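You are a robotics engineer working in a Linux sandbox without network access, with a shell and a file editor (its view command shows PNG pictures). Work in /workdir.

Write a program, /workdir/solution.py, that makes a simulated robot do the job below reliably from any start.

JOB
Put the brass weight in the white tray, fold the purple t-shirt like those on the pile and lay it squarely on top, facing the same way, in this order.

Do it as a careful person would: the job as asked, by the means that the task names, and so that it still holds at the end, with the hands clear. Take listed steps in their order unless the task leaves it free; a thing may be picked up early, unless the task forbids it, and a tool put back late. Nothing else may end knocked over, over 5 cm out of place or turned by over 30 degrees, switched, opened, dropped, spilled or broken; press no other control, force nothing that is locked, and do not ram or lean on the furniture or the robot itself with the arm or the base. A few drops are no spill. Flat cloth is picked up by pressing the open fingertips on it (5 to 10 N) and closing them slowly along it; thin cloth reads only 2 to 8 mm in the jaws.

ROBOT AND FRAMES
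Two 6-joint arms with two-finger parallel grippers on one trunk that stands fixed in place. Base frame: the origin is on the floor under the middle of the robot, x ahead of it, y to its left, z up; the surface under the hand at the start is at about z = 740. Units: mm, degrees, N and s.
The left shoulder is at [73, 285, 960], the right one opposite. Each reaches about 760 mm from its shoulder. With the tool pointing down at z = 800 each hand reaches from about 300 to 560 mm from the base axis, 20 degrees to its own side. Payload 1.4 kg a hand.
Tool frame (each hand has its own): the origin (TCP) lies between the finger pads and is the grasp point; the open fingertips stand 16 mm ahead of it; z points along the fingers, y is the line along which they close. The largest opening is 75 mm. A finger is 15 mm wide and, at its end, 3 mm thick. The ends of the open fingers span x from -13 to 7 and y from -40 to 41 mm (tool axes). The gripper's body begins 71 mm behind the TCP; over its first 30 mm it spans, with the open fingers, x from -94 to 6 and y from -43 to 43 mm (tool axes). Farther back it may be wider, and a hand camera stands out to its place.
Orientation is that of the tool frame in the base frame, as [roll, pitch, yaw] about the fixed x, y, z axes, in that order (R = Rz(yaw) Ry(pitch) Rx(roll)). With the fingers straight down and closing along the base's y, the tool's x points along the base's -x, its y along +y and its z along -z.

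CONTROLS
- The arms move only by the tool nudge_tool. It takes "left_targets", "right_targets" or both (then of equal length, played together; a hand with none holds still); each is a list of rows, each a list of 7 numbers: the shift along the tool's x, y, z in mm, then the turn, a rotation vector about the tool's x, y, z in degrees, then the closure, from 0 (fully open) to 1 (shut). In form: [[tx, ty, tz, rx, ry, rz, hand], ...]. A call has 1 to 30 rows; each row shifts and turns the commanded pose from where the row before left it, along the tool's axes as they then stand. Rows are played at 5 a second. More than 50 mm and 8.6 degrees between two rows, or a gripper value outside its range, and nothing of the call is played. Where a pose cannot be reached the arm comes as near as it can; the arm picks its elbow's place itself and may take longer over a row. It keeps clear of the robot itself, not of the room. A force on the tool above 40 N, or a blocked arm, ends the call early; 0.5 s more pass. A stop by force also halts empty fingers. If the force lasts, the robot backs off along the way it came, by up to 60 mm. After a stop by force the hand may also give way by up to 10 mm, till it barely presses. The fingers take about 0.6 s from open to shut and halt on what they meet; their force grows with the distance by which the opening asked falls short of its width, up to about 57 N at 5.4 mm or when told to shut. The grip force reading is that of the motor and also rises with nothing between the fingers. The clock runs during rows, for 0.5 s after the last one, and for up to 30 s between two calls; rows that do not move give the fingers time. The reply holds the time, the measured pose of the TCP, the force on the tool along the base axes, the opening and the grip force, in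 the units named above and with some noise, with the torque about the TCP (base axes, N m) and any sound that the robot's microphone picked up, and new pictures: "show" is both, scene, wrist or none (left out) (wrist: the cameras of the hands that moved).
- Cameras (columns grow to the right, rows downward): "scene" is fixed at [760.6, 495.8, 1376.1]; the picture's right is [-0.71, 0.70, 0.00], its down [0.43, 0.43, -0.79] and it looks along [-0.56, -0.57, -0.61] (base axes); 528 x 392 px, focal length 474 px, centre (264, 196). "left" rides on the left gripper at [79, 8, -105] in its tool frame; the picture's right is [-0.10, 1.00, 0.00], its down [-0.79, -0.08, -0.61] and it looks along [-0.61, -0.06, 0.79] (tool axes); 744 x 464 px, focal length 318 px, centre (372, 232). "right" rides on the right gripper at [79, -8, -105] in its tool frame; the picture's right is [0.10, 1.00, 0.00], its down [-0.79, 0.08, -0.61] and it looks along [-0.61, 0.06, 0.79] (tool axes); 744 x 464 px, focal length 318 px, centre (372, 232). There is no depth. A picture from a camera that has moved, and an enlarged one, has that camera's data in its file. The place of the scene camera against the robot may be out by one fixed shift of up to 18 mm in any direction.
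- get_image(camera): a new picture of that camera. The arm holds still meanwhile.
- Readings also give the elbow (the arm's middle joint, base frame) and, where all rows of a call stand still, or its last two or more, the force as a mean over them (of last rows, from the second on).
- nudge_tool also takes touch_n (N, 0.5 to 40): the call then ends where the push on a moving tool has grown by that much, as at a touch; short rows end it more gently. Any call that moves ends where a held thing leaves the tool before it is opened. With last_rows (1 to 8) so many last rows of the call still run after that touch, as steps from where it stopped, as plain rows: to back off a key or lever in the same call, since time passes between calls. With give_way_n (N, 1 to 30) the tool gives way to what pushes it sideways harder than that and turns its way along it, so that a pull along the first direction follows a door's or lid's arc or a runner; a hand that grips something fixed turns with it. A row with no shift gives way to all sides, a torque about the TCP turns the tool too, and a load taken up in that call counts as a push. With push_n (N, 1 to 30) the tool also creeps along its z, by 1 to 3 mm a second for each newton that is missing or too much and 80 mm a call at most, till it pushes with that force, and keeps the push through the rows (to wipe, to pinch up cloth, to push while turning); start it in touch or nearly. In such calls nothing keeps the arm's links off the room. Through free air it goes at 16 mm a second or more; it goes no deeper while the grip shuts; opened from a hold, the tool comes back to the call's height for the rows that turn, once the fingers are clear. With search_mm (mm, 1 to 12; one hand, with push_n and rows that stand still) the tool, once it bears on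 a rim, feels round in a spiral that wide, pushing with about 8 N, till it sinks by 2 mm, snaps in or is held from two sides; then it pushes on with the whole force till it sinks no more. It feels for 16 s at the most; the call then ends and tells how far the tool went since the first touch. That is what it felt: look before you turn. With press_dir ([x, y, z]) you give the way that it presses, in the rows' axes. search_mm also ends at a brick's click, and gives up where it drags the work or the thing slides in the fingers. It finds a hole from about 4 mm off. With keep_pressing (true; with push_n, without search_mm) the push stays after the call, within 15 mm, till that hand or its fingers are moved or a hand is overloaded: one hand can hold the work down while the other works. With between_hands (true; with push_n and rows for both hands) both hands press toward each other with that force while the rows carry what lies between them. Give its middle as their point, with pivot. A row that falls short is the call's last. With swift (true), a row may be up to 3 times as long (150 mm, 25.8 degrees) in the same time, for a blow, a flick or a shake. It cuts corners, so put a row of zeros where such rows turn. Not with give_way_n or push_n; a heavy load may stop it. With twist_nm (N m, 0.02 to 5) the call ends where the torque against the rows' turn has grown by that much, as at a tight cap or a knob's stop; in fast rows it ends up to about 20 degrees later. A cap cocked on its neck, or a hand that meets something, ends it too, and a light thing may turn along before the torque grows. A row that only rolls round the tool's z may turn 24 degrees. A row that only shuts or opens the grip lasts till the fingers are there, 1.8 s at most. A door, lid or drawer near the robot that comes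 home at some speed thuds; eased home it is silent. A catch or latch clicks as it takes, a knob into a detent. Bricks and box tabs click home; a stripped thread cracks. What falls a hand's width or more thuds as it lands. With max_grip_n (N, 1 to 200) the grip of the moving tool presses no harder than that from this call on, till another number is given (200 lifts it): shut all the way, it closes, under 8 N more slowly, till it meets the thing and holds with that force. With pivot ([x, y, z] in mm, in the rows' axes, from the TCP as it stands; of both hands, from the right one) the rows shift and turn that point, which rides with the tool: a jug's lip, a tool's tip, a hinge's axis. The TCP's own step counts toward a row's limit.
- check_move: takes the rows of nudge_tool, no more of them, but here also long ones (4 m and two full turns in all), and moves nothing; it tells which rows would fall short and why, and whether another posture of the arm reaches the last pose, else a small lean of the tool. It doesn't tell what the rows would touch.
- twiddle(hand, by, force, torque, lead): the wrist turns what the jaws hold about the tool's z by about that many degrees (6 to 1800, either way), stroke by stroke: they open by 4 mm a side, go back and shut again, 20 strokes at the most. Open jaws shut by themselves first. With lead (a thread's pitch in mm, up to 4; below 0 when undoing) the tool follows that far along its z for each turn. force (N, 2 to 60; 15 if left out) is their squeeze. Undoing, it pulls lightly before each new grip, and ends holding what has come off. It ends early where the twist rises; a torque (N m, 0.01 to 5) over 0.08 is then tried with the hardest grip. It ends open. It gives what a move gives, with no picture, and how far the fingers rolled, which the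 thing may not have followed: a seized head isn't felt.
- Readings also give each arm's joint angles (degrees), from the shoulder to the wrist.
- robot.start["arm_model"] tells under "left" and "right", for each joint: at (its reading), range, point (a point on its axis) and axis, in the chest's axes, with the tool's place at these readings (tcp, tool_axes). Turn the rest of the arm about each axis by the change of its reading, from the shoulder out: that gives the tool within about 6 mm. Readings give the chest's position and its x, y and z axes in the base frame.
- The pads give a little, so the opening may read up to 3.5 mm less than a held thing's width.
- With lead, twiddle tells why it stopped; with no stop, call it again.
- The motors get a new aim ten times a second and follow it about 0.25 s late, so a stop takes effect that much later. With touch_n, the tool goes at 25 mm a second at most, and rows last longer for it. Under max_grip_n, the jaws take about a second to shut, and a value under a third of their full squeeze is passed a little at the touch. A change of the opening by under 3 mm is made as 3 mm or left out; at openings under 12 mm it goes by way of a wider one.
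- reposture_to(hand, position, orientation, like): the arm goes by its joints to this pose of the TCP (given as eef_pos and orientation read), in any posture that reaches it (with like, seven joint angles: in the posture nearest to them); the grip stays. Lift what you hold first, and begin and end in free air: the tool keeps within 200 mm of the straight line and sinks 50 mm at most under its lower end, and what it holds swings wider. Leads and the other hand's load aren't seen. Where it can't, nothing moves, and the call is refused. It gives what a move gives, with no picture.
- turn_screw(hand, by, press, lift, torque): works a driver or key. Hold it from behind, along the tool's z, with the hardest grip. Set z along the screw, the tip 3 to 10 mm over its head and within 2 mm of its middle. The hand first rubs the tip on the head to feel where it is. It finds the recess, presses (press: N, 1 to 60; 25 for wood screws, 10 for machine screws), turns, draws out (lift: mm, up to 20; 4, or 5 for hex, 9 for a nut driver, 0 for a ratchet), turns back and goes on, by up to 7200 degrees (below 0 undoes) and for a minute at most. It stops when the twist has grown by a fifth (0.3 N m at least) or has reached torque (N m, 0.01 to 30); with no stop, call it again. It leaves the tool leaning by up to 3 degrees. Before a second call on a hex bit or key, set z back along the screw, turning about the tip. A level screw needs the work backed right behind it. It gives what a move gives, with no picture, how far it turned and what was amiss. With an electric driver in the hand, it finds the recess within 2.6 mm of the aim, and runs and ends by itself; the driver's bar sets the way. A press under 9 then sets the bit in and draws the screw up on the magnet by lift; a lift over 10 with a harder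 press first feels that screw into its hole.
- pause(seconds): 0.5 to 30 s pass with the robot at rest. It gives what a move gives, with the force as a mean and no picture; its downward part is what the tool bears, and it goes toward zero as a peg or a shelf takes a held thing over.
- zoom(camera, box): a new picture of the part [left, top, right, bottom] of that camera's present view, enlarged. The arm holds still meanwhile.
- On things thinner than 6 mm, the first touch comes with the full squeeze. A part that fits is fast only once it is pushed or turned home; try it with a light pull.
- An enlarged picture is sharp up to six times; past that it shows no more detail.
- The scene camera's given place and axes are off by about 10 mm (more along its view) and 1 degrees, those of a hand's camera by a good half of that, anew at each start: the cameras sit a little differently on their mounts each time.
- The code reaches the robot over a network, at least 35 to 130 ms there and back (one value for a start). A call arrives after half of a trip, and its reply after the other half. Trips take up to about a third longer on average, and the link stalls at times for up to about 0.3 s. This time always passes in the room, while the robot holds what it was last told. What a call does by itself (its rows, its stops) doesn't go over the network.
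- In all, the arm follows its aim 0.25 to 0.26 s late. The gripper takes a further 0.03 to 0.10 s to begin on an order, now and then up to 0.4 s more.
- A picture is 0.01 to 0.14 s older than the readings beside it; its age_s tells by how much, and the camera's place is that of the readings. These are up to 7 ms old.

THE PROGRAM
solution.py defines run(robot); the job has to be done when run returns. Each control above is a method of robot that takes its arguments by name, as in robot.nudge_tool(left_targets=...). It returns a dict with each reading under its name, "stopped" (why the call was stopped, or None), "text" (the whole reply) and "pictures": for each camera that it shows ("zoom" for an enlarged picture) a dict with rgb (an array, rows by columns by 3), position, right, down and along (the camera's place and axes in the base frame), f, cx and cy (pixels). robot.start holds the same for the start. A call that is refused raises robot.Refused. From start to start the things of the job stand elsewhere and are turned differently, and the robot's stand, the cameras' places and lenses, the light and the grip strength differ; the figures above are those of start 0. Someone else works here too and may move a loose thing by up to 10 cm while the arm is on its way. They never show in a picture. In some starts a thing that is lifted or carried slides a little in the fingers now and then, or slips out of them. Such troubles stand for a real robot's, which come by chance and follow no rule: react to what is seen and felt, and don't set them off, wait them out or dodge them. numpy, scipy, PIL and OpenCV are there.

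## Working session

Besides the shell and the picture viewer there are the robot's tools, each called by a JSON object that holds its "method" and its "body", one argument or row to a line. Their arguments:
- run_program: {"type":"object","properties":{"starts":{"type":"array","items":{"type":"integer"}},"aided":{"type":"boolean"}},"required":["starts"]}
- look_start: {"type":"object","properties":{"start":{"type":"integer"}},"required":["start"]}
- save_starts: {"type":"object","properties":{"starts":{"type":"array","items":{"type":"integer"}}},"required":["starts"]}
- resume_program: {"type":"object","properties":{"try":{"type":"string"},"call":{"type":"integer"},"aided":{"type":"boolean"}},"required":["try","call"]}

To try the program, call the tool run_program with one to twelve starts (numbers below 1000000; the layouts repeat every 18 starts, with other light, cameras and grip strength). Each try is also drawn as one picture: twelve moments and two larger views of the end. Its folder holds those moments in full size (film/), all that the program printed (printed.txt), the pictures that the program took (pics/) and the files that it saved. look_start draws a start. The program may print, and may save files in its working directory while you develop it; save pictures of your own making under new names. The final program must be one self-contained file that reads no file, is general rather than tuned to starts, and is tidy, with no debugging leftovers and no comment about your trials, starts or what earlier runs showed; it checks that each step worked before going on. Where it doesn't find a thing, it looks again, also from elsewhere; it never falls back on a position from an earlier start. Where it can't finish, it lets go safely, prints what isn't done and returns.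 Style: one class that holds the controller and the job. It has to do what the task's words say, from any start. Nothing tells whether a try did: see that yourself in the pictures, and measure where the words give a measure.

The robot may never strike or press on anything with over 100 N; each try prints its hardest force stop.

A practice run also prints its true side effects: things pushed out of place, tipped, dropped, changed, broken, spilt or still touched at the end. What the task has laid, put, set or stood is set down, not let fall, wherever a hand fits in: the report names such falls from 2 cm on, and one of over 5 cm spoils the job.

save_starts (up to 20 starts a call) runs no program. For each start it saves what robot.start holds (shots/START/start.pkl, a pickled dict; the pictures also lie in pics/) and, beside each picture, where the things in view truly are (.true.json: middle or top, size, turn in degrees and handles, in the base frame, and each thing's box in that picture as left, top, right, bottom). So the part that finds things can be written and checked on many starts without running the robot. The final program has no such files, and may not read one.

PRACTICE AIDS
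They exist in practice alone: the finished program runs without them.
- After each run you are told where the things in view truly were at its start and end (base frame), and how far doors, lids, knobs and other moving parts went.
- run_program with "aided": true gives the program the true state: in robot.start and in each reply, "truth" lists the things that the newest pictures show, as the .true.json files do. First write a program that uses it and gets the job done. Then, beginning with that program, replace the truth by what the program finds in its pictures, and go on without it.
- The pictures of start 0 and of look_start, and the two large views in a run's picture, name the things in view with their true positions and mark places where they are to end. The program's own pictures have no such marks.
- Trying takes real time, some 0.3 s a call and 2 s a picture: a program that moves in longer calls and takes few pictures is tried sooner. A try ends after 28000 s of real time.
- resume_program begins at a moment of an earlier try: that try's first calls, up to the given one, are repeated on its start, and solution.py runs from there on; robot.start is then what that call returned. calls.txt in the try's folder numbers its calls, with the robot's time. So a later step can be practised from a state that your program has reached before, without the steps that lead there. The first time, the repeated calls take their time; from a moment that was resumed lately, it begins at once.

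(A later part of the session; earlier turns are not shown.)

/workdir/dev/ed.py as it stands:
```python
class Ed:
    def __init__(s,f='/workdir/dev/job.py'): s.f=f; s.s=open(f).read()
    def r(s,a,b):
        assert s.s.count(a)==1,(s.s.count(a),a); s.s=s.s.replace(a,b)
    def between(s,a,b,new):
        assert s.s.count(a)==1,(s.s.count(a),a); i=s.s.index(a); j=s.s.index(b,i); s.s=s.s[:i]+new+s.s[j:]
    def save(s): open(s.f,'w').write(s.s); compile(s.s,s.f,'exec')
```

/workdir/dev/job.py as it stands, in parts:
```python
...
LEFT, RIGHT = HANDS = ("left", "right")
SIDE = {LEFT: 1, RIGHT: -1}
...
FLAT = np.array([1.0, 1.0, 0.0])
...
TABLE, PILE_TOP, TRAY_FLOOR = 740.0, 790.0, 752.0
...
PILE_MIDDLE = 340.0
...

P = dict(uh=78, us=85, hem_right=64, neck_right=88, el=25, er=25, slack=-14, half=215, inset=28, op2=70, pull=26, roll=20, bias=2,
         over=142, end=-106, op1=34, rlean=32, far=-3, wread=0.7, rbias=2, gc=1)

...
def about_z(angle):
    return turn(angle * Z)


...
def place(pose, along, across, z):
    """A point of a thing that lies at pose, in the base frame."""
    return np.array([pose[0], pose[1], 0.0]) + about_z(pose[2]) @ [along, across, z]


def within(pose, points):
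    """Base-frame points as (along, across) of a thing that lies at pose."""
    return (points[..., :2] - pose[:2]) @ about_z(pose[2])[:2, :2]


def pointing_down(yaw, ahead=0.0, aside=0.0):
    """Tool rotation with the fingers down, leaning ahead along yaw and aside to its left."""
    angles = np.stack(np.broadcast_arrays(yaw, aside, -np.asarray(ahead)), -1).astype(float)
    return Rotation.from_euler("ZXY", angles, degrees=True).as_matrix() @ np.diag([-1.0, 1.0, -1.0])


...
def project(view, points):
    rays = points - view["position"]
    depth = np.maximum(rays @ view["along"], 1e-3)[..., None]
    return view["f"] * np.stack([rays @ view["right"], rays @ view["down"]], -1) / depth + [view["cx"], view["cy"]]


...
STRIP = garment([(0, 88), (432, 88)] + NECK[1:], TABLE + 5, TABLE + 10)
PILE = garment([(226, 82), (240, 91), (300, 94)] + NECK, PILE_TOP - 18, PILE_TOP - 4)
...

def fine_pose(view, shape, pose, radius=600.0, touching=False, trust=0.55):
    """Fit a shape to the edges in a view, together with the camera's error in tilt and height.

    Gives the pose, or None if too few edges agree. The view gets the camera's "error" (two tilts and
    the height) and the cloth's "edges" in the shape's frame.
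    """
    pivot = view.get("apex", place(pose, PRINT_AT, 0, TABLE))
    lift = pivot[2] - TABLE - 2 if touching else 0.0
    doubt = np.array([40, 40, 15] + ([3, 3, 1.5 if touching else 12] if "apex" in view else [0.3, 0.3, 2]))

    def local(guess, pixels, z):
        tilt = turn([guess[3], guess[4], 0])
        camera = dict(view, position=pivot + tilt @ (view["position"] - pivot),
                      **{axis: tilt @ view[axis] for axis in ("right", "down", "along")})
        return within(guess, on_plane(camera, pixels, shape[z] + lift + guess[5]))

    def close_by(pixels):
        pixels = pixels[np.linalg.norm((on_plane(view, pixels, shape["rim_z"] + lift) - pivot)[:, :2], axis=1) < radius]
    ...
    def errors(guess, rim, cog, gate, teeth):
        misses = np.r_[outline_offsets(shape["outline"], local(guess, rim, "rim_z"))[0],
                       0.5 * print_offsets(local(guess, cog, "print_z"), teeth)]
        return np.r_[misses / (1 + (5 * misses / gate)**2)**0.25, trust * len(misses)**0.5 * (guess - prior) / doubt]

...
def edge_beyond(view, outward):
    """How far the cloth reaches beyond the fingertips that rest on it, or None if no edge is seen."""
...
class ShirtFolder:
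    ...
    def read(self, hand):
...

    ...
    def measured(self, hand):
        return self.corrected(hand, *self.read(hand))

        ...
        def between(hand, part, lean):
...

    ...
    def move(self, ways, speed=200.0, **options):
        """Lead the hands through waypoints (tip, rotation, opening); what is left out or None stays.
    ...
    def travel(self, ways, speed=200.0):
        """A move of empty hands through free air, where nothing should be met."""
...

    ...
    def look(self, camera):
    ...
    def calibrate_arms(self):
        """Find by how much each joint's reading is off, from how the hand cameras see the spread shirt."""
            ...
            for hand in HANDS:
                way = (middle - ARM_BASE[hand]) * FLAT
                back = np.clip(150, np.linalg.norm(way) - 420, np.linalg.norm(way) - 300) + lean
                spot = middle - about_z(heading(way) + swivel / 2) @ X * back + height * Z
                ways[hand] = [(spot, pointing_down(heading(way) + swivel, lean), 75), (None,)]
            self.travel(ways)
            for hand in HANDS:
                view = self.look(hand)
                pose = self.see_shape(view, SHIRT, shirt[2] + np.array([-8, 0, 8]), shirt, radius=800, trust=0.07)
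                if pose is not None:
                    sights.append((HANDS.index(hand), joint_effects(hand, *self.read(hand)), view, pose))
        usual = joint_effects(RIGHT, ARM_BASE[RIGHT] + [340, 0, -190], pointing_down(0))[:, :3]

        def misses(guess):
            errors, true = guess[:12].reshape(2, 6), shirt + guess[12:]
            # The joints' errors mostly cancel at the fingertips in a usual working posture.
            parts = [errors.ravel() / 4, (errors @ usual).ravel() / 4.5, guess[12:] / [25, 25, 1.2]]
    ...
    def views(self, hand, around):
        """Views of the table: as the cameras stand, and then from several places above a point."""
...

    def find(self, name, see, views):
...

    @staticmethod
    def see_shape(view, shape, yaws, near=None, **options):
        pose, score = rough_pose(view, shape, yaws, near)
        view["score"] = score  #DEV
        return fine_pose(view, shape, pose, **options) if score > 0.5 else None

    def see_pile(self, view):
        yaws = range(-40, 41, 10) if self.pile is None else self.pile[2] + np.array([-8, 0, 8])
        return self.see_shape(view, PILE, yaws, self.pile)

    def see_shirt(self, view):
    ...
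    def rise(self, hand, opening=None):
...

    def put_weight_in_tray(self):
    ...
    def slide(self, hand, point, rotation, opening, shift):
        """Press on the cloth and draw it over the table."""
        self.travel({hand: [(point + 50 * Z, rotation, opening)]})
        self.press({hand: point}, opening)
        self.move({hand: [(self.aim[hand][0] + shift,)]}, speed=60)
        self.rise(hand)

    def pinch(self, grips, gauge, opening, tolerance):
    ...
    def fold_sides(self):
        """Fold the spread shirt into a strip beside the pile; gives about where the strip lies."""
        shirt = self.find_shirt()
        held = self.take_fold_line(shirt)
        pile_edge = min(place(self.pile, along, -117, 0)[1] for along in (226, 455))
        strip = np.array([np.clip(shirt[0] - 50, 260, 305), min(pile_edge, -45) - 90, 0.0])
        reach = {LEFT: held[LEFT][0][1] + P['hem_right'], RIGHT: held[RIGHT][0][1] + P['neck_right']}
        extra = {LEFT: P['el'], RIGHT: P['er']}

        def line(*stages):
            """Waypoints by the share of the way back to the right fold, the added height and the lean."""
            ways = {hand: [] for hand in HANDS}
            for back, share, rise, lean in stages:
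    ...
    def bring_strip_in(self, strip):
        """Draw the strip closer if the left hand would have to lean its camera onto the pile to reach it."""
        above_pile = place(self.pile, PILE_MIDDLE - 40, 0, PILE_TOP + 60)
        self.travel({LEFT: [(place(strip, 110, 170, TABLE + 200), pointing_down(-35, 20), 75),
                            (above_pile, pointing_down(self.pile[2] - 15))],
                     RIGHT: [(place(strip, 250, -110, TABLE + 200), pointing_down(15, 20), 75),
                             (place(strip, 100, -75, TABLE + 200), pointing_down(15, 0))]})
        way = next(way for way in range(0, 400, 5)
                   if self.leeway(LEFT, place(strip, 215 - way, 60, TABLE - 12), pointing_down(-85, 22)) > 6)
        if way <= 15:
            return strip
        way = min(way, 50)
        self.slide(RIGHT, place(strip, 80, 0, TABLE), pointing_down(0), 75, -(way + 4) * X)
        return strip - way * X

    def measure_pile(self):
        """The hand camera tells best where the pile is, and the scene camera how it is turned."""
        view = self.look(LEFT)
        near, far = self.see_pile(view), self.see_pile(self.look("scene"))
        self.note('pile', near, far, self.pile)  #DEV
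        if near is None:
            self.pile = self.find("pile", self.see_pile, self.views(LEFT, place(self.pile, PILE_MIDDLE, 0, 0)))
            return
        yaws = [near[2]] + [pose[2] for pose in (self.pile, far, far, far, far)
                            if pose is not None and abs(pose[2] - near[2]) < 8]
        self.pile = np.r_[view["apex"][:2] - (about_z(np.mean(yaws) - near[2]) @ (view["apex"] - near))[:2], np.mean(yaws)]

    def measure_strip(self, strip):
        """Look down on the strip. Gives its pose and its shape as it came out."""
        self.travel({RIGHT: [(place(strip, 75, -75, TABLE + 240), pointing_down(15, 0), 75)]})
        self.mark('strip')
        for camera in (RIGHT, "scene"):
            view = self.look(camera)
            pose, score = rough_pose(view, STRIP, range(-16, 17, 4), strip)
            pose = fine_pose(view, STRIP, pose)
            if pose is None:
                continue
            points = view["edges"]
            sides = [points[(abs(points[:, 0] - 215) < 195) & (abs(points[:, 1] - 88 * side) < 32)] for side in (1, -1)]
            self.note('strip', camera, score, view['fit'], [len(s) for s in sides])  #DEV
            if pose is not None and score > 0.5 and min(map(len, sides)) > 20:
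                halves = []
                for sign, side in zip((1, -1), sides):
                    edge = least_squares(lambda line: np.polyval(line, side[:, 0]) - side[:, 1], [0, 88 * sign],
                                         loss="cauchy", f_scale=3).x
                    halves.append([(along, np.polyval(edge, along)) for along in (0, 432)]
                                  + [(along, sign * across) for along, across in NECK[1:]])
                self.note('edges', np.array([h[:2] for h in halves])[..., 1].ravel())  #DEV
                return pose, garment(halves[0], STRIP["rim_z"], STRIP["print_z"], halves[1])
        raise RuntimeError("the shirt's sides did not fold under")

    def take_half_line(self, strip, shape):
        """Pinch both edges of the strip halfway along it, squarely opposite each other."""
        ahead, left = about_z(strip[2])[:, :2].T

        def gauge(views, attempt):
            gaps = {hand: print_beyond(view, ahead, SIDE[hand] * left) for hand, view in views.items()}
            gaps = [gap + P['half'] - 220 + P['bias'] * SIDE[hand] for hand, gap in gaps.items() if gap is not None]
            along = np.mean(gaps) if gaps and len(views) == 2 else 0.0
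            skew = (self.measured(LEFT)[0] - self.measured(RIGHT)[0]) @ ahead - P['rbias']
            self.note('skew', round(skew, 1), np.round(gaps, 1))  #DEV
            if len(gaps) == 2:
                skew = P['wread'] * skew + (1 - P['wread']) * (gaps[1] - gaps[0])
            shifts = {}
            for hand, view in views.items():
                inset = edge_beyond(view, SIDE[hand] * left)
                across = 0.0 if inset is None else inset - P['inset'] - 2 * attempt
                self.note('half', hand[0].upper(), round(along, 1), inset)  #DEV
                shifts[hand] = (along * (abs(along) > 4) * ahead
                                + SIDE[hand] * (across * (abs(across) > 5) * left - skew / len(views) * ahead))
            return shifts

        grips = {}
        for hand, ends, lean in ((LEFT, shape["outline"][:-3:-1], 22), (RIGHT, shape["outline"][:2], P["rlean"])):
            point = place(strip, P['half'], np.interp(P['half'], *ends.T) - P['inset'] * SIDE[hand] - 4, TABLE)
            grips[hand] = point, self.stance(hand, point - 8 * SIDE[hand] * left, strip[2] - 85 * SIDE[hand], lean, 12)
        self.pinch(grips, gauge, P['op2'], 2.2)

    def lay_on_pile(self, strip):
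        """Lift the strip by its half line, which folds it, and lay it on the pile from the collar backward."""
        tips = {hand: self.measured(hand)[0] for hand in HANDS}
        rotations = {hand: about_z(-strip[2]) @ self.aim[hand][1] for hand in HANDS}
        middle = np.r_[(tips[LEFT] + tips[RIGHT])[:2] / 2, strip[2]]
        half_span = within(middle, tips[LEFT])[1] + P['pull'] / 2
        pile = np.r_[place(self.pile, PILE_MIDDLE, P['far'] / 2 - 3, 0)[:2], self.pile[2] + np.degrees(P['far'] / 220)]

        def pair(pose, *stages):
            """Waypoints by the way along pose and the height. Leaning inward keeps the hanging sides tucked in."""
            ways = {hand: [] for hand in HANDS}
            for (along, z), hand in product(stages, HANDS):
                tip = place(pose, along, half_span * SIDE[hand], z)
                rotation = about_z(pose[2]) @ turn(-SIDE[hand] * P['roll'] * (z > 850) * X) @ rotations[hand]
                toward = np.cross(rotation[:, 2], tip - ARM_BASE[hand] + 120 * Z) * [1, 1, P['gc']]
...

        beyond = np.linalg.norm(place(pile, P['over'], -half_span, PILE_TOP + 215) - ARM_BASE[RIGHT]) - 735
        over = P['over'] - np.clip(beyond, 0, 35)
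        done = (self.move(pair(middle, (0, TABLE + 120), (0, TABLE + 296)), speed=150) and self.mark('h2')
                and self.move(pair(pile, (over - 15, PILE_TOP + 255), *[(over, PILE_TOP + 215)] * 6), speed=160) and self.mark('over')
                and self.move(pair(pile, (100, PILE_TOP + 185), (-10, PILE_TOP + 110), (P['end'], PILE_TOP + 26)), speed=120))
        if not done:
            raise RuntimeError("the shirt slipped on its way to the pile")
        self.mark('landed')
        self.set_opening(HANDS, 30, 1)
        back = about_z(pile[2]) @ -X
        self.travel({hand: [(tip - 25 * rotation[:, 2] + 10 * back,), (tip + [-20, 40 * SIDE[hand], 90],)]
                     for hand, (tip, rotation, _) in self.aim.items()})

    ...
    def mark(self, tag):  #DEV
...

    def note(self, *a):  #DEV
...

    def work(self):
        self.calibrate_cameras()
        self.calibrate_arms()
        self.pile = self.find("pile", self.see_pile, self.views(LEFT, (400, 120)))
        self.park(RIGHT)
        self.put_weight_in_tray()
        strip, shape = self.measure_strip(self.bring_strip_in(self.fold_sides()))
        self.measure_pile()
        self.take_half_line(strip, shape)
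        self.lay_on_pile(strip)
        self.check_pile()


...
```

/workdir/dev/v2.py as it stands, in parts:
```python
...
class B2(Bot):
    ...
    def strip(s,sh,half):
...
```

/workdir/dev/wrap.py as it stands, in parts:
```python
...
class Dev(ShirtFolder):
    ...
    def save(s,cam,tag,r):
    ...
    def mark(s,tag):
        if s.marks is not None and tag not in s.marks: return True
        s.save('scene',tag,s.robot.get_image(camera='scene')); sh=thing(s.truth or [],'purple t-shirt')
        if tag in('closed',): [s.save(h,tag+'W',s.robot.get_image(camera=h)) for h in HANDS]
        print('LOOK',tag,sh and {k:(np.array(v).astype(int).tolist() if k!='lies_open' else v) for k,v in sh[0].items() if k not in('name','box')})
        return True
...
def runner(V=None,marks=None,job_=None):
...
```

View /workdir/dev/t.png

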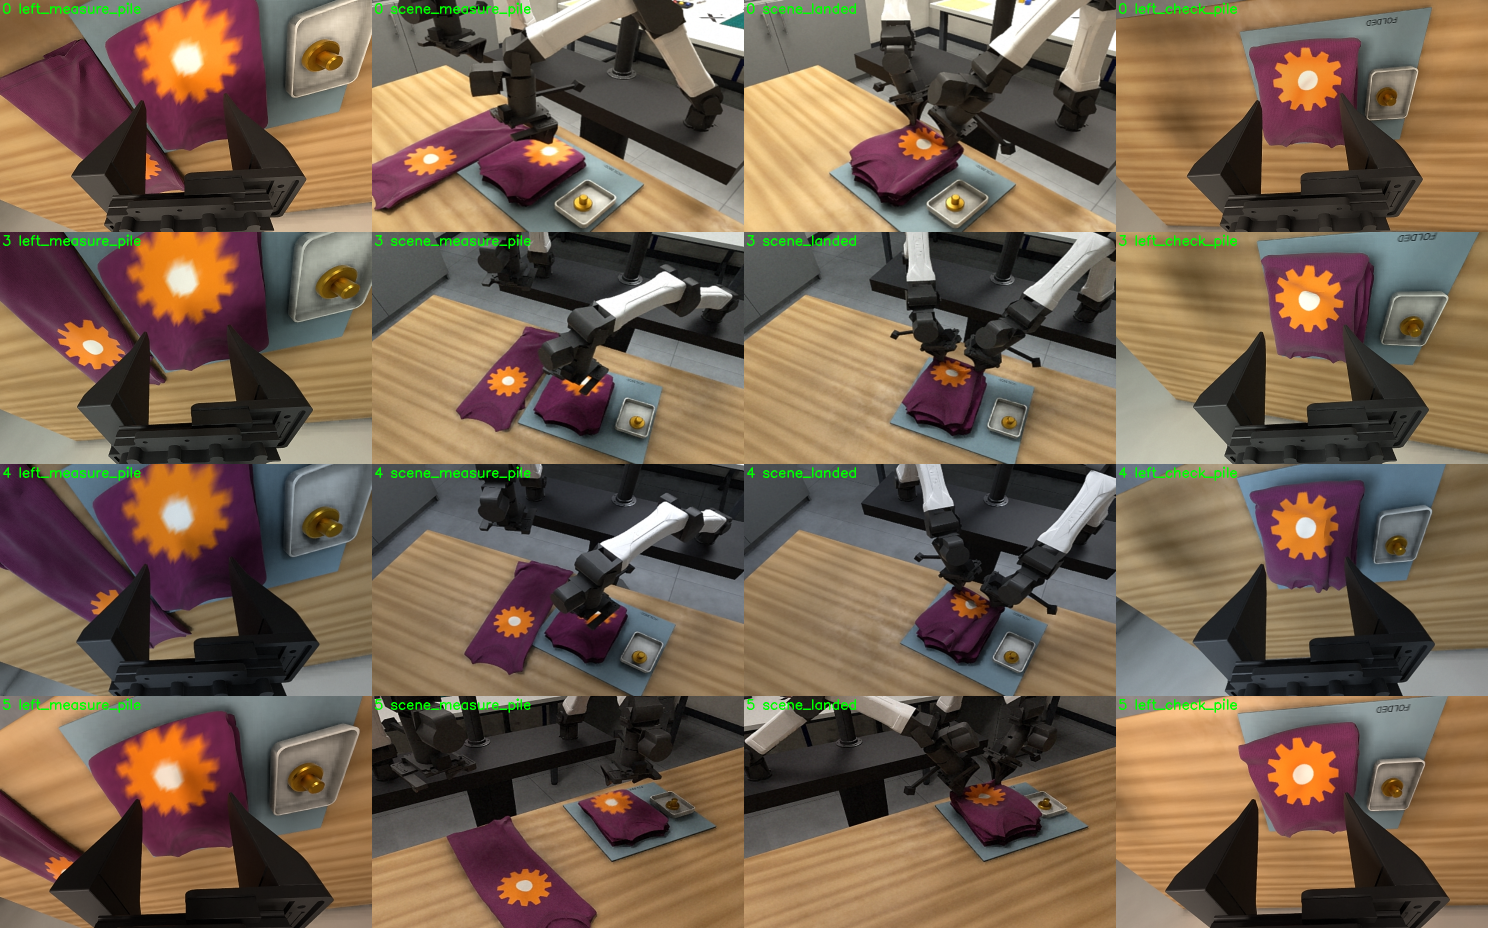

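```bash
cd /workdir; cp dev/job.py dev/job_v24.py; cat > /tmp/e.py <<'E'
import sys; sys.path.insert(0,'/workdir/dev')
from ed import Ed
e=Ed()
e.r('''P = dict(uh=78, us=85, hem_right=64, neck_right=88,''','''P = dict(uh=82, us=89, hem_right=68, neck_right=92,''')
e.r("far=-3, wread=0.7, rbias=2, gc=1)","wread=0.7, rbias=2, gc=1, lays=1)")
e.r("radius=600.0, touching=False, trust=0.55):","radius=600.0, touching=False, trust=1.0):")
e.r('''    doubt = np.array([40, 40, 15] + ([3, 3, 1.5 if touching else 12] if "apex" in view else [0.3, 0.3, 2]))
''','''    camera_doubt = np.array([3, 3, 1.5 if touching else 12]) / trust if "apex" in view else [0.3, 0.3, 2]
    doubt = np.r_[np.array([40, 40, 15]) / min(trust, 1), camera_doubt]
''')
e.r("trust * len(misses)**0.5","0.55 * len(misses)**0.5")
e.r("trust=0.07","trust=0.13")
e.r('''    def see_shape(view, shape, yaws, near=None, **options):''','''    def see_shape(view, shape, yaws, near=None, least=0.5, **options):''')
e.r("if score > 0.5 else None","if score > least else None")
e.r('''        yaws = range(-40, 41, 10) if self.pile is None else self.pile[2] + np.array([-8, 0, 8])
        return self.see_shape(view, PILE, yaws, self.pile)
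''','''        return self.see_shape(view, PILE, range(-40, 41, 10), least=1.5)  # a part of the spread shirt scores less
''')
e.between("    def measure_pile(self):","    def measure_strip(",'''    def measure_pile(self):
        """Look at the pile from close above."""
        for _ in range(3):
            self.travel({LEFT: [(place(self.pile, PILE_MIDDLE - 40, 0, PILE_TOP + 60), pointing_down(self.pile[2] - 15), 75)]})
            seen = self.see_shape(self.look(LEFT), PILE, self.pile[2] + np.array([-8, 0, 8]), self.pile, trust=3)
            self.note('pile', seen, self.pile)  #DEV
            if seen is None:
                self.pile = self.find("pile", self.see_pile, self.views(LEFT, (400, 120)))
                continue
            moved, self.pile = within(self.pile, place(seen, PILE_MIDDLE, 0, 0)) - [PILE_MIDDLE, 0], seen
            if np.linalg.norm(moved) < 35:
                return

''')
e.r("pose = fine_pose(view, STRIP, pose)","pose = fine_pose(view, STRIP, pose, trust=3)")
e.r('''        above_pile = place(self.pile, PILE_MIDDLE - 40, 0, PILE_TOP + 60)
        self.travel({LEFT: [(place(strip, 110, 170, TABLE + 200), pointing_down(-35, 20), 75),
                            (above_pile, pointing_down(self.pile[2] - 15))],''','''        self.travel({LEFT: [(place(strip, 110, 170, TABLE + 200), pointing_down(-35, 20), 75),
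                            (place(self.pile, PILE_MIDDLE - 40, 0, PILE_TOP + 90), pointing_down(self.pile[2] - 15))],''')
e.r("-(way + 4) * X)","-way * X)")
e.r("place(self.pile, along, -117, 0)[1] for along in (226, 455))","place(self.pile, along, -128, 0)[1] for along in (226, 455))")
e.r('''        self.move({hand: [(self.aim[hand][0] + shift,)]}, speed=60)
        self.rise(hand)
''','''        goal = self.measured(hand)[0] + shift
        self.move({hand: [(self.aim[hand][0] + 6 * Z,)]})
        for _ in range(5):  # the soft arm bends before the fingers follow
            missing = (goal - self.measured(hand)[0]) @ shift / (shift @ shift)
            if missing > 0.2:
                self.move({hand: [(self.aim[hand][0] + missing * shift,)]}, speed=60)
        self.move({hand: [(self.aim[hand][0] + (self.measured(hand)[0] - self.aim[hand][0]) * FLAT,)]}, speed=60)
        self.rise(hand)
''')
e.r('''            shifts = {}
            for hand, view in views.items():
                inset = edge_beyond(view, SIDE[hand] * left)
''','''            insets = {hand: edge_beyond(view, SIDE[hand] * left) for hand, view in views.items()}
            if insets.get(LEFT, 0) is None and insets.get(RIGHT) is not None:  # the pile hides the left edge
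                insets[LEFT] = (edges[LEFT] - edges[RIGHT] - insets[RIGHT]
                                - (self.measured(LEFT)[0] - self.measured(RIGHT)[0]) @ left)
                self.note('blind')  #DEV
            shifts = {}
            for hand, inset in insets.items():
''')
e.r("round(along, 1), inset)  #DEV","round(along, 1), inset and round(inset))  #DEV")
e.r('''        ahead, left = about_z(strip[2])[:, :2].T

''','''        ahead, left = about_z(strip[2])[:, :2].T
        edges = {LEFT: np.interp(P['half'], *shape["outline"][:-3:-1].T), RIGHT: np.interp(P['half'], *shape["outline"][:2].T)}

''')
e.r('''        for hand, ends, lean in ((LEFT, shape["outline"][:-3:-1], 22), (RIGHT, shape["outline"][:2], P["rlean"])):
            point = place(strip, P['half'], np.interp(P['half'], *ends.T) - P['inset'] * SIDE[hand] - 4, TABLE)
''','''        for hand, lean in ((LEFT, 22), (RIGHT, P["rlean"])):
            point = place(strip, P['half'] - 15, edges[hand] - P['inset'] * SIDE[hand] - 4, TABLE)
''')
e.r("P['far'] / 2 - 3, 0)[:2], self.pile[2] + np.degrees(P['far'] / 220)]","0, 0)[:2], self.pile[2]]")
e.r('''        self.mark('landed')
''','''        self.mark('landed')
        for _ in range(P['lays'] - 1):  #DEV
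            self.move(pair(pile, (-10, PILE_TOP + 115), (90, PILE_TOP + 200), (over - 15, PILE_TOP + 245), *[(over, PILE_TOP + 215)] * 6), speed=120); self.mark('over')  #DEV
            self.move(pair(pile, (100, PILE_TOP + 185), (-10, PILE_TOP + 110), (P['end'], PILE_TOP + 26)), speed=120); self.mark('landed')  #DEV
''')
e.r('''        self.calibrate_arms()
        self.pile = self.find("pile", self.see_pile, self.views(LEFT, (400, 120)))
''','''        self.pile = self.find("pile", self.see_pile, self.views(LEFT, (400, 120)))
        self.calibrate_arms()
''')
e.r('''        self.put_weight_in_tray()
        strip''','''        self.put_weight_in_tray()
        self.measure_pile()
        strip''')
e.save()
s=open('/workdir/dev/wrap.py').read()
s=s.replace("""        if tag in('closed',)""","""        if tag in('h2','landed'):
            v=s.robot.start['pictures']['scene']; c=place(s.pile,340,0,790); uv=project(v,c); r=v['f']*190/((c-v['position'])@v['along'])
            box=[int(x) for x in np.clip([*(uv-[r,.75*r]),*(uv+[r,.75*r])],0,[528,392]*2)]
            r=s.robot.zoom(camera='scene',box=box); r['pictures']['scene']=r['pictures']['zoom']; s.save('scene',tag+'Z',r)
        if tag in('closedd',)""")
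open('/workdir/dev/wrap.py','w').write(s)
E
python /tmp/e.py; cat > solution.py <<'E'
import sys; sys.path.insert(0,'/workdir/dev')
from wrap import runner
import collections
run=runner({k:dict(lays=3) for k in range(2000)},marks=('strip','closed','h2','over','landed','end'))
E
python -c "import solution"
```

```text
(no output)
```

{"method": "run_program", "body": {
  "starts": [1,3,4,5,6,7,8,10,11,12,13,15],
  "aided": true
}}

```text
start 1: the program ran to its end; ended at 151 s after 97 calls; force stops 0; side effects: none; picture: runs/025_start1/film.png
truly, at the start (base frame, mm): brass weight middle [311.0, -43.0, 757.0], turned 118.0 degrees; white tray top [374.0, 333.0, 752.0], turned 102.0 degrees; purple t-shirt middle [429.0, -255.0, 742.0], its own corners (two of the hem, then the upper outer ends) [[198.0, -88.0, 742.0], [198.0, -421.0, 742.0], [544.0, -507.0, 743.0], [544.0, -3.0, 743.0]], the middle of its top edge [632.0, -255.0, 742.0], 100% lying open; folded purple t-shirt middle [403.0, 163.0, 779.0], turned -77.0 degrees; folded purple t-shirt middle [414.0, 176.0, 758.0], turned -80.0 degrees; shirt pile board middle [389.0, 216.0, 744.0], turned -78.0 degrees; white tray middle [374.0, 333.0, 759.0], turned -78.0 degrees
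truly, at the end (base frame, mm): brass weight middle [383.0, 336.0, 769.0], turned 179.0 degrees; white tray top [374.0, 333.0, 752.0], turned 102.0 degrees; purple t-shirt middle [378.0, 164.0, 804.0], its own corners (two of the hem, then the upper outer ends) [[448.0, 197.0, 793.0], [464.0, 174.0, 800.0], [421.0, 197.0, 808.0], [448.0, 133.0, 809.0]], the middle of its top edge [486.0, 185.0, 791.0], 27% lying open; folded purple t-shirt middle [404.0, 163.0, 779.0], turned -77.0 degrees; folded purple t-shirt middle [414.0, 176.0, 758.0], turned -80.0 degrees; shirt pile board middle [389.0, 216.0, 744.0], turned -78.0 degrees; white tray middle [374.0, 333.0, 759.0], turned -78.0 degrees

start 3: the program ran to its end; ended at 169 s after 116 calls; force stops 0; side effects: none; picture: runs/025_start3/film.png
truly, at the start (base frame, mm): brass weight middle [297.0, -169.0, 757.0], turned 67.0 degrees; white tray top [501.0, 200.0, 752.0], turned 93.0 degrees; purple t-shirt middle [530.0, -405.0, 742.0], its own corners (two of the hem, then the upper outer ends) [[298.0, -238.0, 742.0], [298.0, -571.0, 742.0], [644.0, -657.0, 743.0], [644.0, -152.0, 743.0]], the middle of its top edge [732.0, -405.0, 742.0], 100% lying open; folded purple t-shirt middle [505.0, 27.0, 779.0], turned -86.0 degrees; folded purple t-shirt middle [517.0, 34.0, 758.0], turned -88.0 degrees; shirt pile board middle [499.0, 82.0, 744.0], turned -87.0 degrees; white tray middle [501.0, 200.0, 759.0], turned -87.0 degrees
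truly, at the end (base frame, mm): brass weight middle [511.0, 204.0, 769.0], turned 121.0 degrees; white tray top [501.0, 200.0, 752.0], turned 93.0 degrees; purple t-shirt middle [482.0, 26.0, 804.0], its own corners (two of the hem, then the upper outer ends) [[538.0, 48.0, 809.0], [556.0, 0.0, 798.0], [534.0, 45.0, 795.0], [551.0, -13.0, 810.0]], the middle of its top edge [592.0, 29.0, 791.0], 28% lying open; folded purple t-shirt middle [505.0, 27.0, 779.0], turned -85.0 degrees; folded purple t-shirt middle [518.0, 34.0, 758.0], turned -88.0 degrees; shirt pile board middle [499.0, 82.0, 744.0], turned -87.0 degrees; white tray middle [501.0, 200.0, 759.0], turned -87.0 degrees

start 4: the program ran to its end; ended at 180 s after 121 calls; force stops 0; side effects: none; picture: runs/025_start4/film.png
truly, at the start (base frame, mm): brass weight middle [471.0, -148.0, 757.0], turned 90.0 degrees; white tray top [526.0, 241.0, 752.0], turned 83.0 degrees; purple t-shirt middle [579.0, -355.0, 742.0], its own corners (two of the hem, then the upper outer ends) [[348.0, -188.0, 742.0], [348.0, -521.0, 742.0], [694.0, -607.0, 743.0], [694.0, -103.0, 743.0]], the middle of its top edge [782.0, -355.0, 742.0], 100% lying open; folded purple t-shirt middle [499.0, 71.0, 779.0], turned -96.0 degrees; folded purple t-shirt middle [509.0, 68.0, 758.0], turned -99.0 degrees; shirt pile board middle [503.0, 125.0, 744.0], turned -97.0 degrees; white tray middle [526.0, 241.0, 759.0], turned -97.0 degrees
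truly, at the end (base frame, mm): brass weight middle [543.0, 242.0, 769.0], turned 131.0 degrees; white tray top [526.0, 241.0, 752.0], turned 83.0 degrees; purple t-shirt middle [481.0, 77.0, 804.0], its own corners (two of the hem, then the upper outer ends) [[579.0, 103.0, 793.0], [553.0, 40.0, 794.0], [543.0, 60.0, 801.0], [547.0, 38.0, 806.0]], the middle of its top edge [593.0, 61.0, 791.0], 28% lying open; folded purple t-shirt middle [499.0, 71.0, 779.0], turned -96.0 degrees; folded purple t-shirt middle [509.0, 68.0, 758.0], turned -98.0 degrees; shirt pile board middle [503.0, 125.0, 744.0], turned -97.0 degrees; white tray middle [526.0, 241.0, 759.0], turned -97.0 degrees

start 5: the program ran to its end; ended at 158 s after 113 calls; force stops 0; side effects: none; picture: runs/025_start5/film.png
truly, at the start (base frame, mm): brass weight middle [386.0, -4.0, 757.0], turned 71.0 degrees; white tray top [494.0, 400.0, 752.0], turned 86.0 degrees; purple t-shirt middle [579.0, -205.0, 742.0], its own corners (two of the hem, then the upper outer ends) [[348.0, -38.0, 742.0], [348.0, -371.0, 742.0], [694.0, -457.0, 743.0], [694.0, 48.0, 743.0]], the middle of its top edge [782.0, -205.0, 742.0], 100% lying open; folded purple t-shirt middle [476.0, 228.0, 779.0], turned -93.0 degrees; folded purple t-shirt middle [486.0, 228.0, 758.0], turned -96.0 degrees; shirt pile board middle [477.0, 283.0, 744.0], turned -94.0 degrees; white tray middle [494.0, 400.0, 759.0], turned -94.0 degrees
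truly, at the end (base frame, mm): brass weight middle [500.0, 400.0, 769.0], turned 130.0 degrees; white tray top [494.0, 400.0, 752.0], turned 86.0 degrees; purple t-shirt middle [470.0, 232.0, 803.0], its own corners (two of the hem, then the upper outer ends) [[537.0, 277.0, 793.0], [581.0, 147.0, 800.0], [510.0, 235.0, 795.0], [545.0, 219.0, 798.0]], the middle of its top edge [586.0, 209.0, 792.0], 30% lying open; folded purple t-shirt middle [476.0, 228.0, 779.0], turned -93.0 degrees; folded purple t-shirt middle [486.0, 228.0, 758.0], turned -96.0 degrees; shirt pile board middle [477.0, 283.0, 744.0], turned -94.0 degrees; white tray middle [494.0, 400.0, 759.0], turned -94.0 degrees

start 6: the program ran to its end; ended at 136 s after 102 calls; force stops 0; side effects: none; picture: runs/025_start6/film.png
truly, at the start (base frame, mm): brass weight middle [300.0, -155.0, 757.0], turned 108.0 degrees; white tray top [461.0, 235.0, 752.0], turned 93.0 degrees; purple t-shirt middle [479.0, -355.0, 742.0], its own corners (two of the hem, then the upper outer ends) [[248.0, -188.0, 742.0], [248.0, -521.0, 742.0], [594.0, -607.0, 743.0], [594.0, -103.0, 743.0]], the middle of its top edge [682.0, -355.0, 742.0], 100% lying open; folded purple t-shirt middle [464.0, 62.0, 779.0], turned -86.0 degrees; folded purple t-shirt middle [477.0, 69.0, 758.0], turned -89.0 degrees; shirt pile board middle [459.0, 117.0, 744.0], turned -87.0 degrees; white tray middle [461.0, 235.0, 759.0], turned -87.0 degrees
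truly, at the end (base frame, mm): brass weight middle [462.0, 233.0, 769.0], turned 157.0 degrees; white tray top [461.0, 235.0, 752.0], turned 93.0 degrees; purple t-shirt middle [446.0, 64.0, 802.0], its own corners (two of the hem, then the upper outer ends) [[511.0, 107.0, 805.0], [529.0, 46.0, 799.0], [483.0, 68.0, 798.0], [513.0, 20.0, 808.0]], the middle of its top edge [562.0, 44.0, 791.0], 29% lying open; folded purple t-shirt middle [465.0, 62.0, 779.0], turned -86.0 degrees; folded purple t-shirt middle [477.0, 69.0, 758.0], turned -88.0 degrees; shirt pile board middle [459.0, 117.0, 744.0], turned -87.0 degrees; white tray middle [461.0, 235.0, 759.0], turned -87.0 degrees

start 7: the program ran to its end; ended at 129 s after 97 calls; force stops 0; side effects: none; picture: runs/025_start7/film.png
truly, at the start (base frame, mm): brass weight middle [277.0, -24.0, 757.0], turned 107.0 degrees; white tray top [347.0, 320.0, 752.0], turned 90.0 degrees; purple t-shirt middle [429.0, -255.0, 742.0], its own corners (two of the hem, then the upper outer ends) [[198.0, -88.0, 742.0], [198.0, -421.0, 742.0], [544.0, -507.0, 743.0], [544.0, -3.0, 743.0]], the middle of its top edge [632.0, -255.0, 742.0], 100% lying open; folded purple t-shirt middle [344.0, 147.0, 779.0], turned -88.0 degrees; folded purple t-shirt middle [354.0, 152.0, 758.0], turned -91.0 degrees; shirt pile board middle [340.0, 202.0, 744.0], turned -90.0 degrees; white tray middle [347.0, 320.0, 759.0], turned -90.0 degrees
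truly, at the end (base frame, mm): brass weight middle [354.0, 321.0, 769.0], turned 165.0 degrees; white tray top [347.0, 320.0, 752.0], turned 90.0 degrees; purple t-shirt middle [323.0, 157.0, 803.0], its own corners (two of the hem, then the upper outer ends) [[393.0, 175.0, 802.0], [420.0, 90.0, 795.0], [406.0, 140.0, 793.0], [385.0, 123.0, 812.0]], the middle of its top edge [431.0, 191.0, 791.0], 29% lying open; folded purple t-shirt middle [344.0, 147.0, 779.0], turned -88.0 degrees; folded purple t-shirt middle [354.0, 152.0, 758.0], turned -91.0 degrees; shirt pile board middle [340.0, 202.0, 744.0], turned -90.0 degrees; white tray middle [347.0, 320.0, 759.0], turned -90.0 degrees

start 8: the program ran to its end; ended at 136 s after 103 calls; force stops 0; side effects: none; picture: runs/025_start8/film.png
truly, at the start (base frame, mm): brass weight middle [363.0, -15.0, 757.0], turned 79.0 degrees; white tray top [461.0, 329.0, 752.0], turned 83.0 degrees; purple t-shirt middle [479.0, -255.0, 742.0], its own corners (two of the hem, then the upper outer ends) [[248.0, -88.0, 742.0], [248.0, -421.0, 742.0], [594.0, -507.0, 743.0], [594.0, -3.0, 743.0]], the middle of its top edge [682.0, -255.0, 742.0], 100% lying open; folded purple t-shirt middle [435.0, 159.0, 779.0], turned -96.0 degrees; folded purple t-shirt middle [445.0, 156.0, 758.0], turned -98.0 degrees; shirt pile board middle [439.0, 213.0, 744.0], turned -97.0 degrees; white tray middle [461.0, 329.0, 759.0], turned -97.0 degrees
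truly, at the end (base frame, mm): brass weight middle [470.0, 335.0, 769.0], turned 132.0 degrees; white tray top [461.0, 329.0, 752.0], turned 83.0 degrees; purple t-shirt middle [407.0, 159.0, 804.0], its own corners (two of the hem, then the upper outer ends) [[483.0, 164.0, 805.0], [472.0, 122.0, 799.0], [471.0, 155.0, 797.0], [455.0, 110.0, 817.0]], the middle of its top edge [513.0, 151.0, 791.0], 28% lying open; folded purple t-shirt middle [435.0, 159.0, 779.0], turned -96.0 degrees; folded purple t-shirt middle [445.0, 156.0, 758.0], turned -98.0 degrees; shirt pile board middle [439.0, 213.0, 744.0], turned -97.0 degrees; white tray middle [461.0, 329.0, 759.0], turned -97.0 degrees

start 10: the program ran to its end; ended at 124 s after 99 calls; force stops 0; side effects: none; picture: runs/025_start10/film.png
truly, at the start (base frame, mm): brass weight middle [356.0, -101.0, 757.0], turned 79.0 degrees; white tray top [451.0, 268.0, 752.0], turned 83.0 degrees; purple t-shirt middle [529.0, -305.0, 742.0], its own corners (two of the hem, then the upper outer ends) [[298.0, -138.0, 742.0], [298.0, -471.0, 742.0], [644.0, -557.0, 743.0], [644.0, -53.0, 743.0]], the middle of its top edge [732.0, -305.0, 742.0], 100% lying open; folded purple t-shirt middle [424.0, 98.0, 779.0], turned -96.0 degrees; folded purple t-shirt middle [434.0, 95.0, 758.0], turned -99.0 degrees; shirt pile board middle [428.0, 152.0, 744.0], turned -97.0 degrees; white tray middle [451.0, 268.0, 759.0], turned -97.0 degrees
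truly, at the end (base frame, mm): brass weight middle [457.0, 271.0, 769.0], turned 128.0 degrees; white tray top [451.0, 268.0, 752.0], turned 83.0 degrees; purple t-shirt middle [409.0, 104.0, 803.0], its own corners (two of the hem, then the upper outer ends) [[480.0, 115.0, 800.0], [475.0, 67.0, 793.0], [461.0, 93.0, 798.0], [481.0, 78.0, 800.0]], the middle of its top edge [524.0, 90.0, 791.0], 30% lying open; folded purple t-shirt middle [424.0, 98.0, 779.0], turned -96.0 degrees; folded purple t-shirt middle [435.0, 95.0, 758.0], turned -98.0 degrees; shirt pile board middle [428.0, 152.0, 744.0], turned -97.0 degrees; white tray middle [451.0, 268.0, 759.0], turned -97.0 degrees

start 11: the program ran to its end; ended at 139 s after 109 calls; force stops 0; side effects: none; picture: runs/025_start11/film.png
truly, at the start (base frame, mm): brass weight middle [460.0, -69.0, 757.0], turned 61.0 degrees; white tray top [530.0, 293.0, 752.0], turned 88.0 degrees; purple t-shirt middle [579.0, -305.0, 742.0], its own corners (two of the hem, then the upper outer ends) [[348.0, -138.0, 742.0], [348.0, -471.0, 742.0], [694.0, -557.0, 743.0], [694.0, -53.0, 743.0]], the middle of its top edge [782.0, -305.0, 742.0], 100% lying open; folded purple t-shirt middle [517.0, 121.0, 779.0], turned -91.0 degrees; folded purple t-shirt middle [527.0, 123.0, 758.0], turned -94.0 degrees; shirt pile board middle [517.0, 176.0, 744.0], turned -92.0 degrees; white tray middle [530.0, 293.0, 759.0], turned -92.0 degrees
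truly, at the end (base frame, mm): brass weight middle [542.0, 296.0, 769.0], turned 103.0 degrees; white tray top [530.0, 293.0, 752.0], turned 88.0 degrees; purple t-shirt middle [505.0, 130.0, 803.0], its own corners (two of the hem, then the upper outer ends) [[594.0, 154.0, 796.0], [584.0, 93.0, 798.0], [561.0, 93.0, 803.0], [579.0, 109.0, 807.0]], the middle of its top edge [613.0, 131.0, 791.0], 28% lying open; folded purple t-shirt middle [517.0, 121.0, 779.0], turned -91.0 degrees; folded purple t-shirt middle [527.0, 123.0, 758.0], turned -94.0 degrees; shirt pile board middle [517.0, 176.0, 744.0], turned -92.0 degrees; white tray middle [530.0, 293.0, 759.0], turned -92.0 degrees

start 12: the program ran to its end; ended at 132 s after 97 calls; force stops 0; side effects: none; picture: runs/025_start12/film.png
truly, at the start (base frame, mm): brass weight middle [353.0, -55.0, 757.0], turned 84.0 degrees; white tray top [479.0, 350.0, 752.0], turned 102.0 degrees; purple t-shirt middle [529.0, -255.0, 742.0], its own corners (two of the hem, then the upper outer ends) [[298.0, -88.0, 742.0], [298.0, -421.0, 742.0], [644.0, -507.0, 743.0], [644.0, -3.0, 743.0]], the middle of its top edge [732.0, -255.0, 742.0], 100% lying open; folded purple t-shirt middle [509.0, 180.0, 779.0], turned -77.0 degrees; folded purple t-shirt middle [519.0, 192.0, 758.0], turned -80.0 degrees; shirt pile board middle [495.0, 233.0, 744.0], turned -78.0 degrees; white tray middle [479.0, 350.0, 759.0], turned -78.0 degrees
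truly, at the end (base frame, mm): brass weight middle [487.0, 350.0, 769.0], turned 142.0 degrees; white tray top [479.0, 350.0, 752.0], turned 102.0 degrees; purple t-shirt middle [488.0, 176.0, 802.0], its own corners (two of the hem, then the upper outer ends) [[572.0, 242.0, 796.0], [573.0, 182.0, 799.0], [542.0, 208.0, 801.0], [543.0, 142.0, 809.0]], the middle of its top edge [589.0, 208.0, 791.0], 27% lying open; folded purple t-shirt middle [509.0, 180.0, 779.0], turned -77.0 degrees; folded purple t-shirt middle [520.0, 192.0, 758.0], turned -80.0 degrees; shirt pile board middle [495.0, 233.0, 744.0], turned -78.0 degrees; white tray middle [479.0, 350.0, 759.0], turned -78.0 degrees

start 13: the program ran to its end; ended at 136 s after 97 calls; force stops 0; side effects: none; picture: runs/025_start13/film.png
truly, at the start (base frame, mm): brass weight middle [324.0, -23.0, 757.0], turned 72.0 degrees; white tray top [469.0, 348.0, 752.0], turned 84.0 degrees; purple t-shirt middle [529.0, -255.0, 742.0], its own corners (two of the hem, then the upper outer ends) [[298.0, -88.0, 742.0], [298.0, -421.0, 742.0], [644.0, -507.0, 743.0], [644.0, -3.0, 743.0]], the middle of its top edge [732.0, -255.0, 742.0], 100% lying open; folded purple t-shirt middle [445.0, 177.0, 779.0], turned -95.0 degrees; folded purple t-shirt middle [455.0, 175.0, 758.0], turned -98.0 degrees; shirt pile board middle [448.0, 231.0, 744.0], turned -96.0 degrees; white tray middle [469.0, 348.0, 759.0], turned -96.0 degrees
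truly, at the end (base frame, mm): brass weight middle [476.0, 348.0, 769.0], turned 131.0 degrees; white tray top [469.0, 348.0, 752.0], turned 84.0 degrees; purple t-shirt middle [420.0, 181.0, 805.0], its own corners (two of the hem, then the upper outer ends) [[479.0, 165.0, 803.0], [481.0, 139.0, 804.0], [493.0, 178.0, 801.0], [478.0, 127.0, 818.0]], the middle of its top edge [534.0, 185.0, 791.0], 27% lying open; folded purple t-shirt middle [445.0, 177.0, 779.0], turned -95.0 degrees; folded purple t-shirt middle [456.0, 175.0, 758.0], turned -97.0 degrees; shirt pile board middle [448.0, 231.0, 744.0], turned -96.0 degrees; white tray middle [469.0, 348.0, 759.0], turned -96.0 degrees

start 15: the program ran to its end; ended at 153 s after 112 calls; force stops 0; side effects: none; picture: runs/025_start15/film.png
truly, at the start (base frame, mm): brass weight middle [334.0, -147.0, 757.0], turned 86.0 degrees; white tray top [420.0, 207.0, 752.0], turned 95.0 degrees; purple t-shirt middle [529.0, -355.0, 742.0], its own corners (two of the hem, then the upper outer ends) [[298.0, -188.0, 742.0], [298.0, -521.0, 742.0], [644.0, -607.0, 743.0], [644.0, -103.0, 743.0]], the middle of its top edge [732.0, -355.0, 742.0], 100% lying open; folded purple t-shirt middle [429.0, 34.0, 779.0], turned -84.0 degrees; folded purple t-shirt middle [441.0, 43.0, 758.0], turned -87.0 degrees; shirt pile board middle [422.0, 88.0, 744.0], turned -85.0 degrees; white tray middle [420.0, 207.0, 759.0], turned -85.0 degrees
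truly, at the end (base frame, mm): brass weight middle [431.0, 204.0, 769.0], turned 132.0 degrees; white tray top [420.0, 207.0, 752.0], turned 95.0 degrees; purple t-shirt middle [408.0, 34.0, 802.0], its own corners (two of the hem, then the upper outer ends) [[492.0, 72.0, 796.0], [494.0, -5.0, 795.0], [466.0, 58.0, 799.0], [469.0, 11.0, 805.0]], the middle of its top edge [525.0, 49.0, 791.0], 30% lying open; folded purple t-shirt middle [429.0, 34.0, 779.0], turned -84.0 degrees; folded purple t-shirt middle [441.0, 43.0, 758.0], turned -86.0 degrees; shirt pile board middle [422.0, 88.0, 744.0], turned -85.0 degrees; white tray middle [420.0, 207.0, 759.0], turned -85.0 degrees
```

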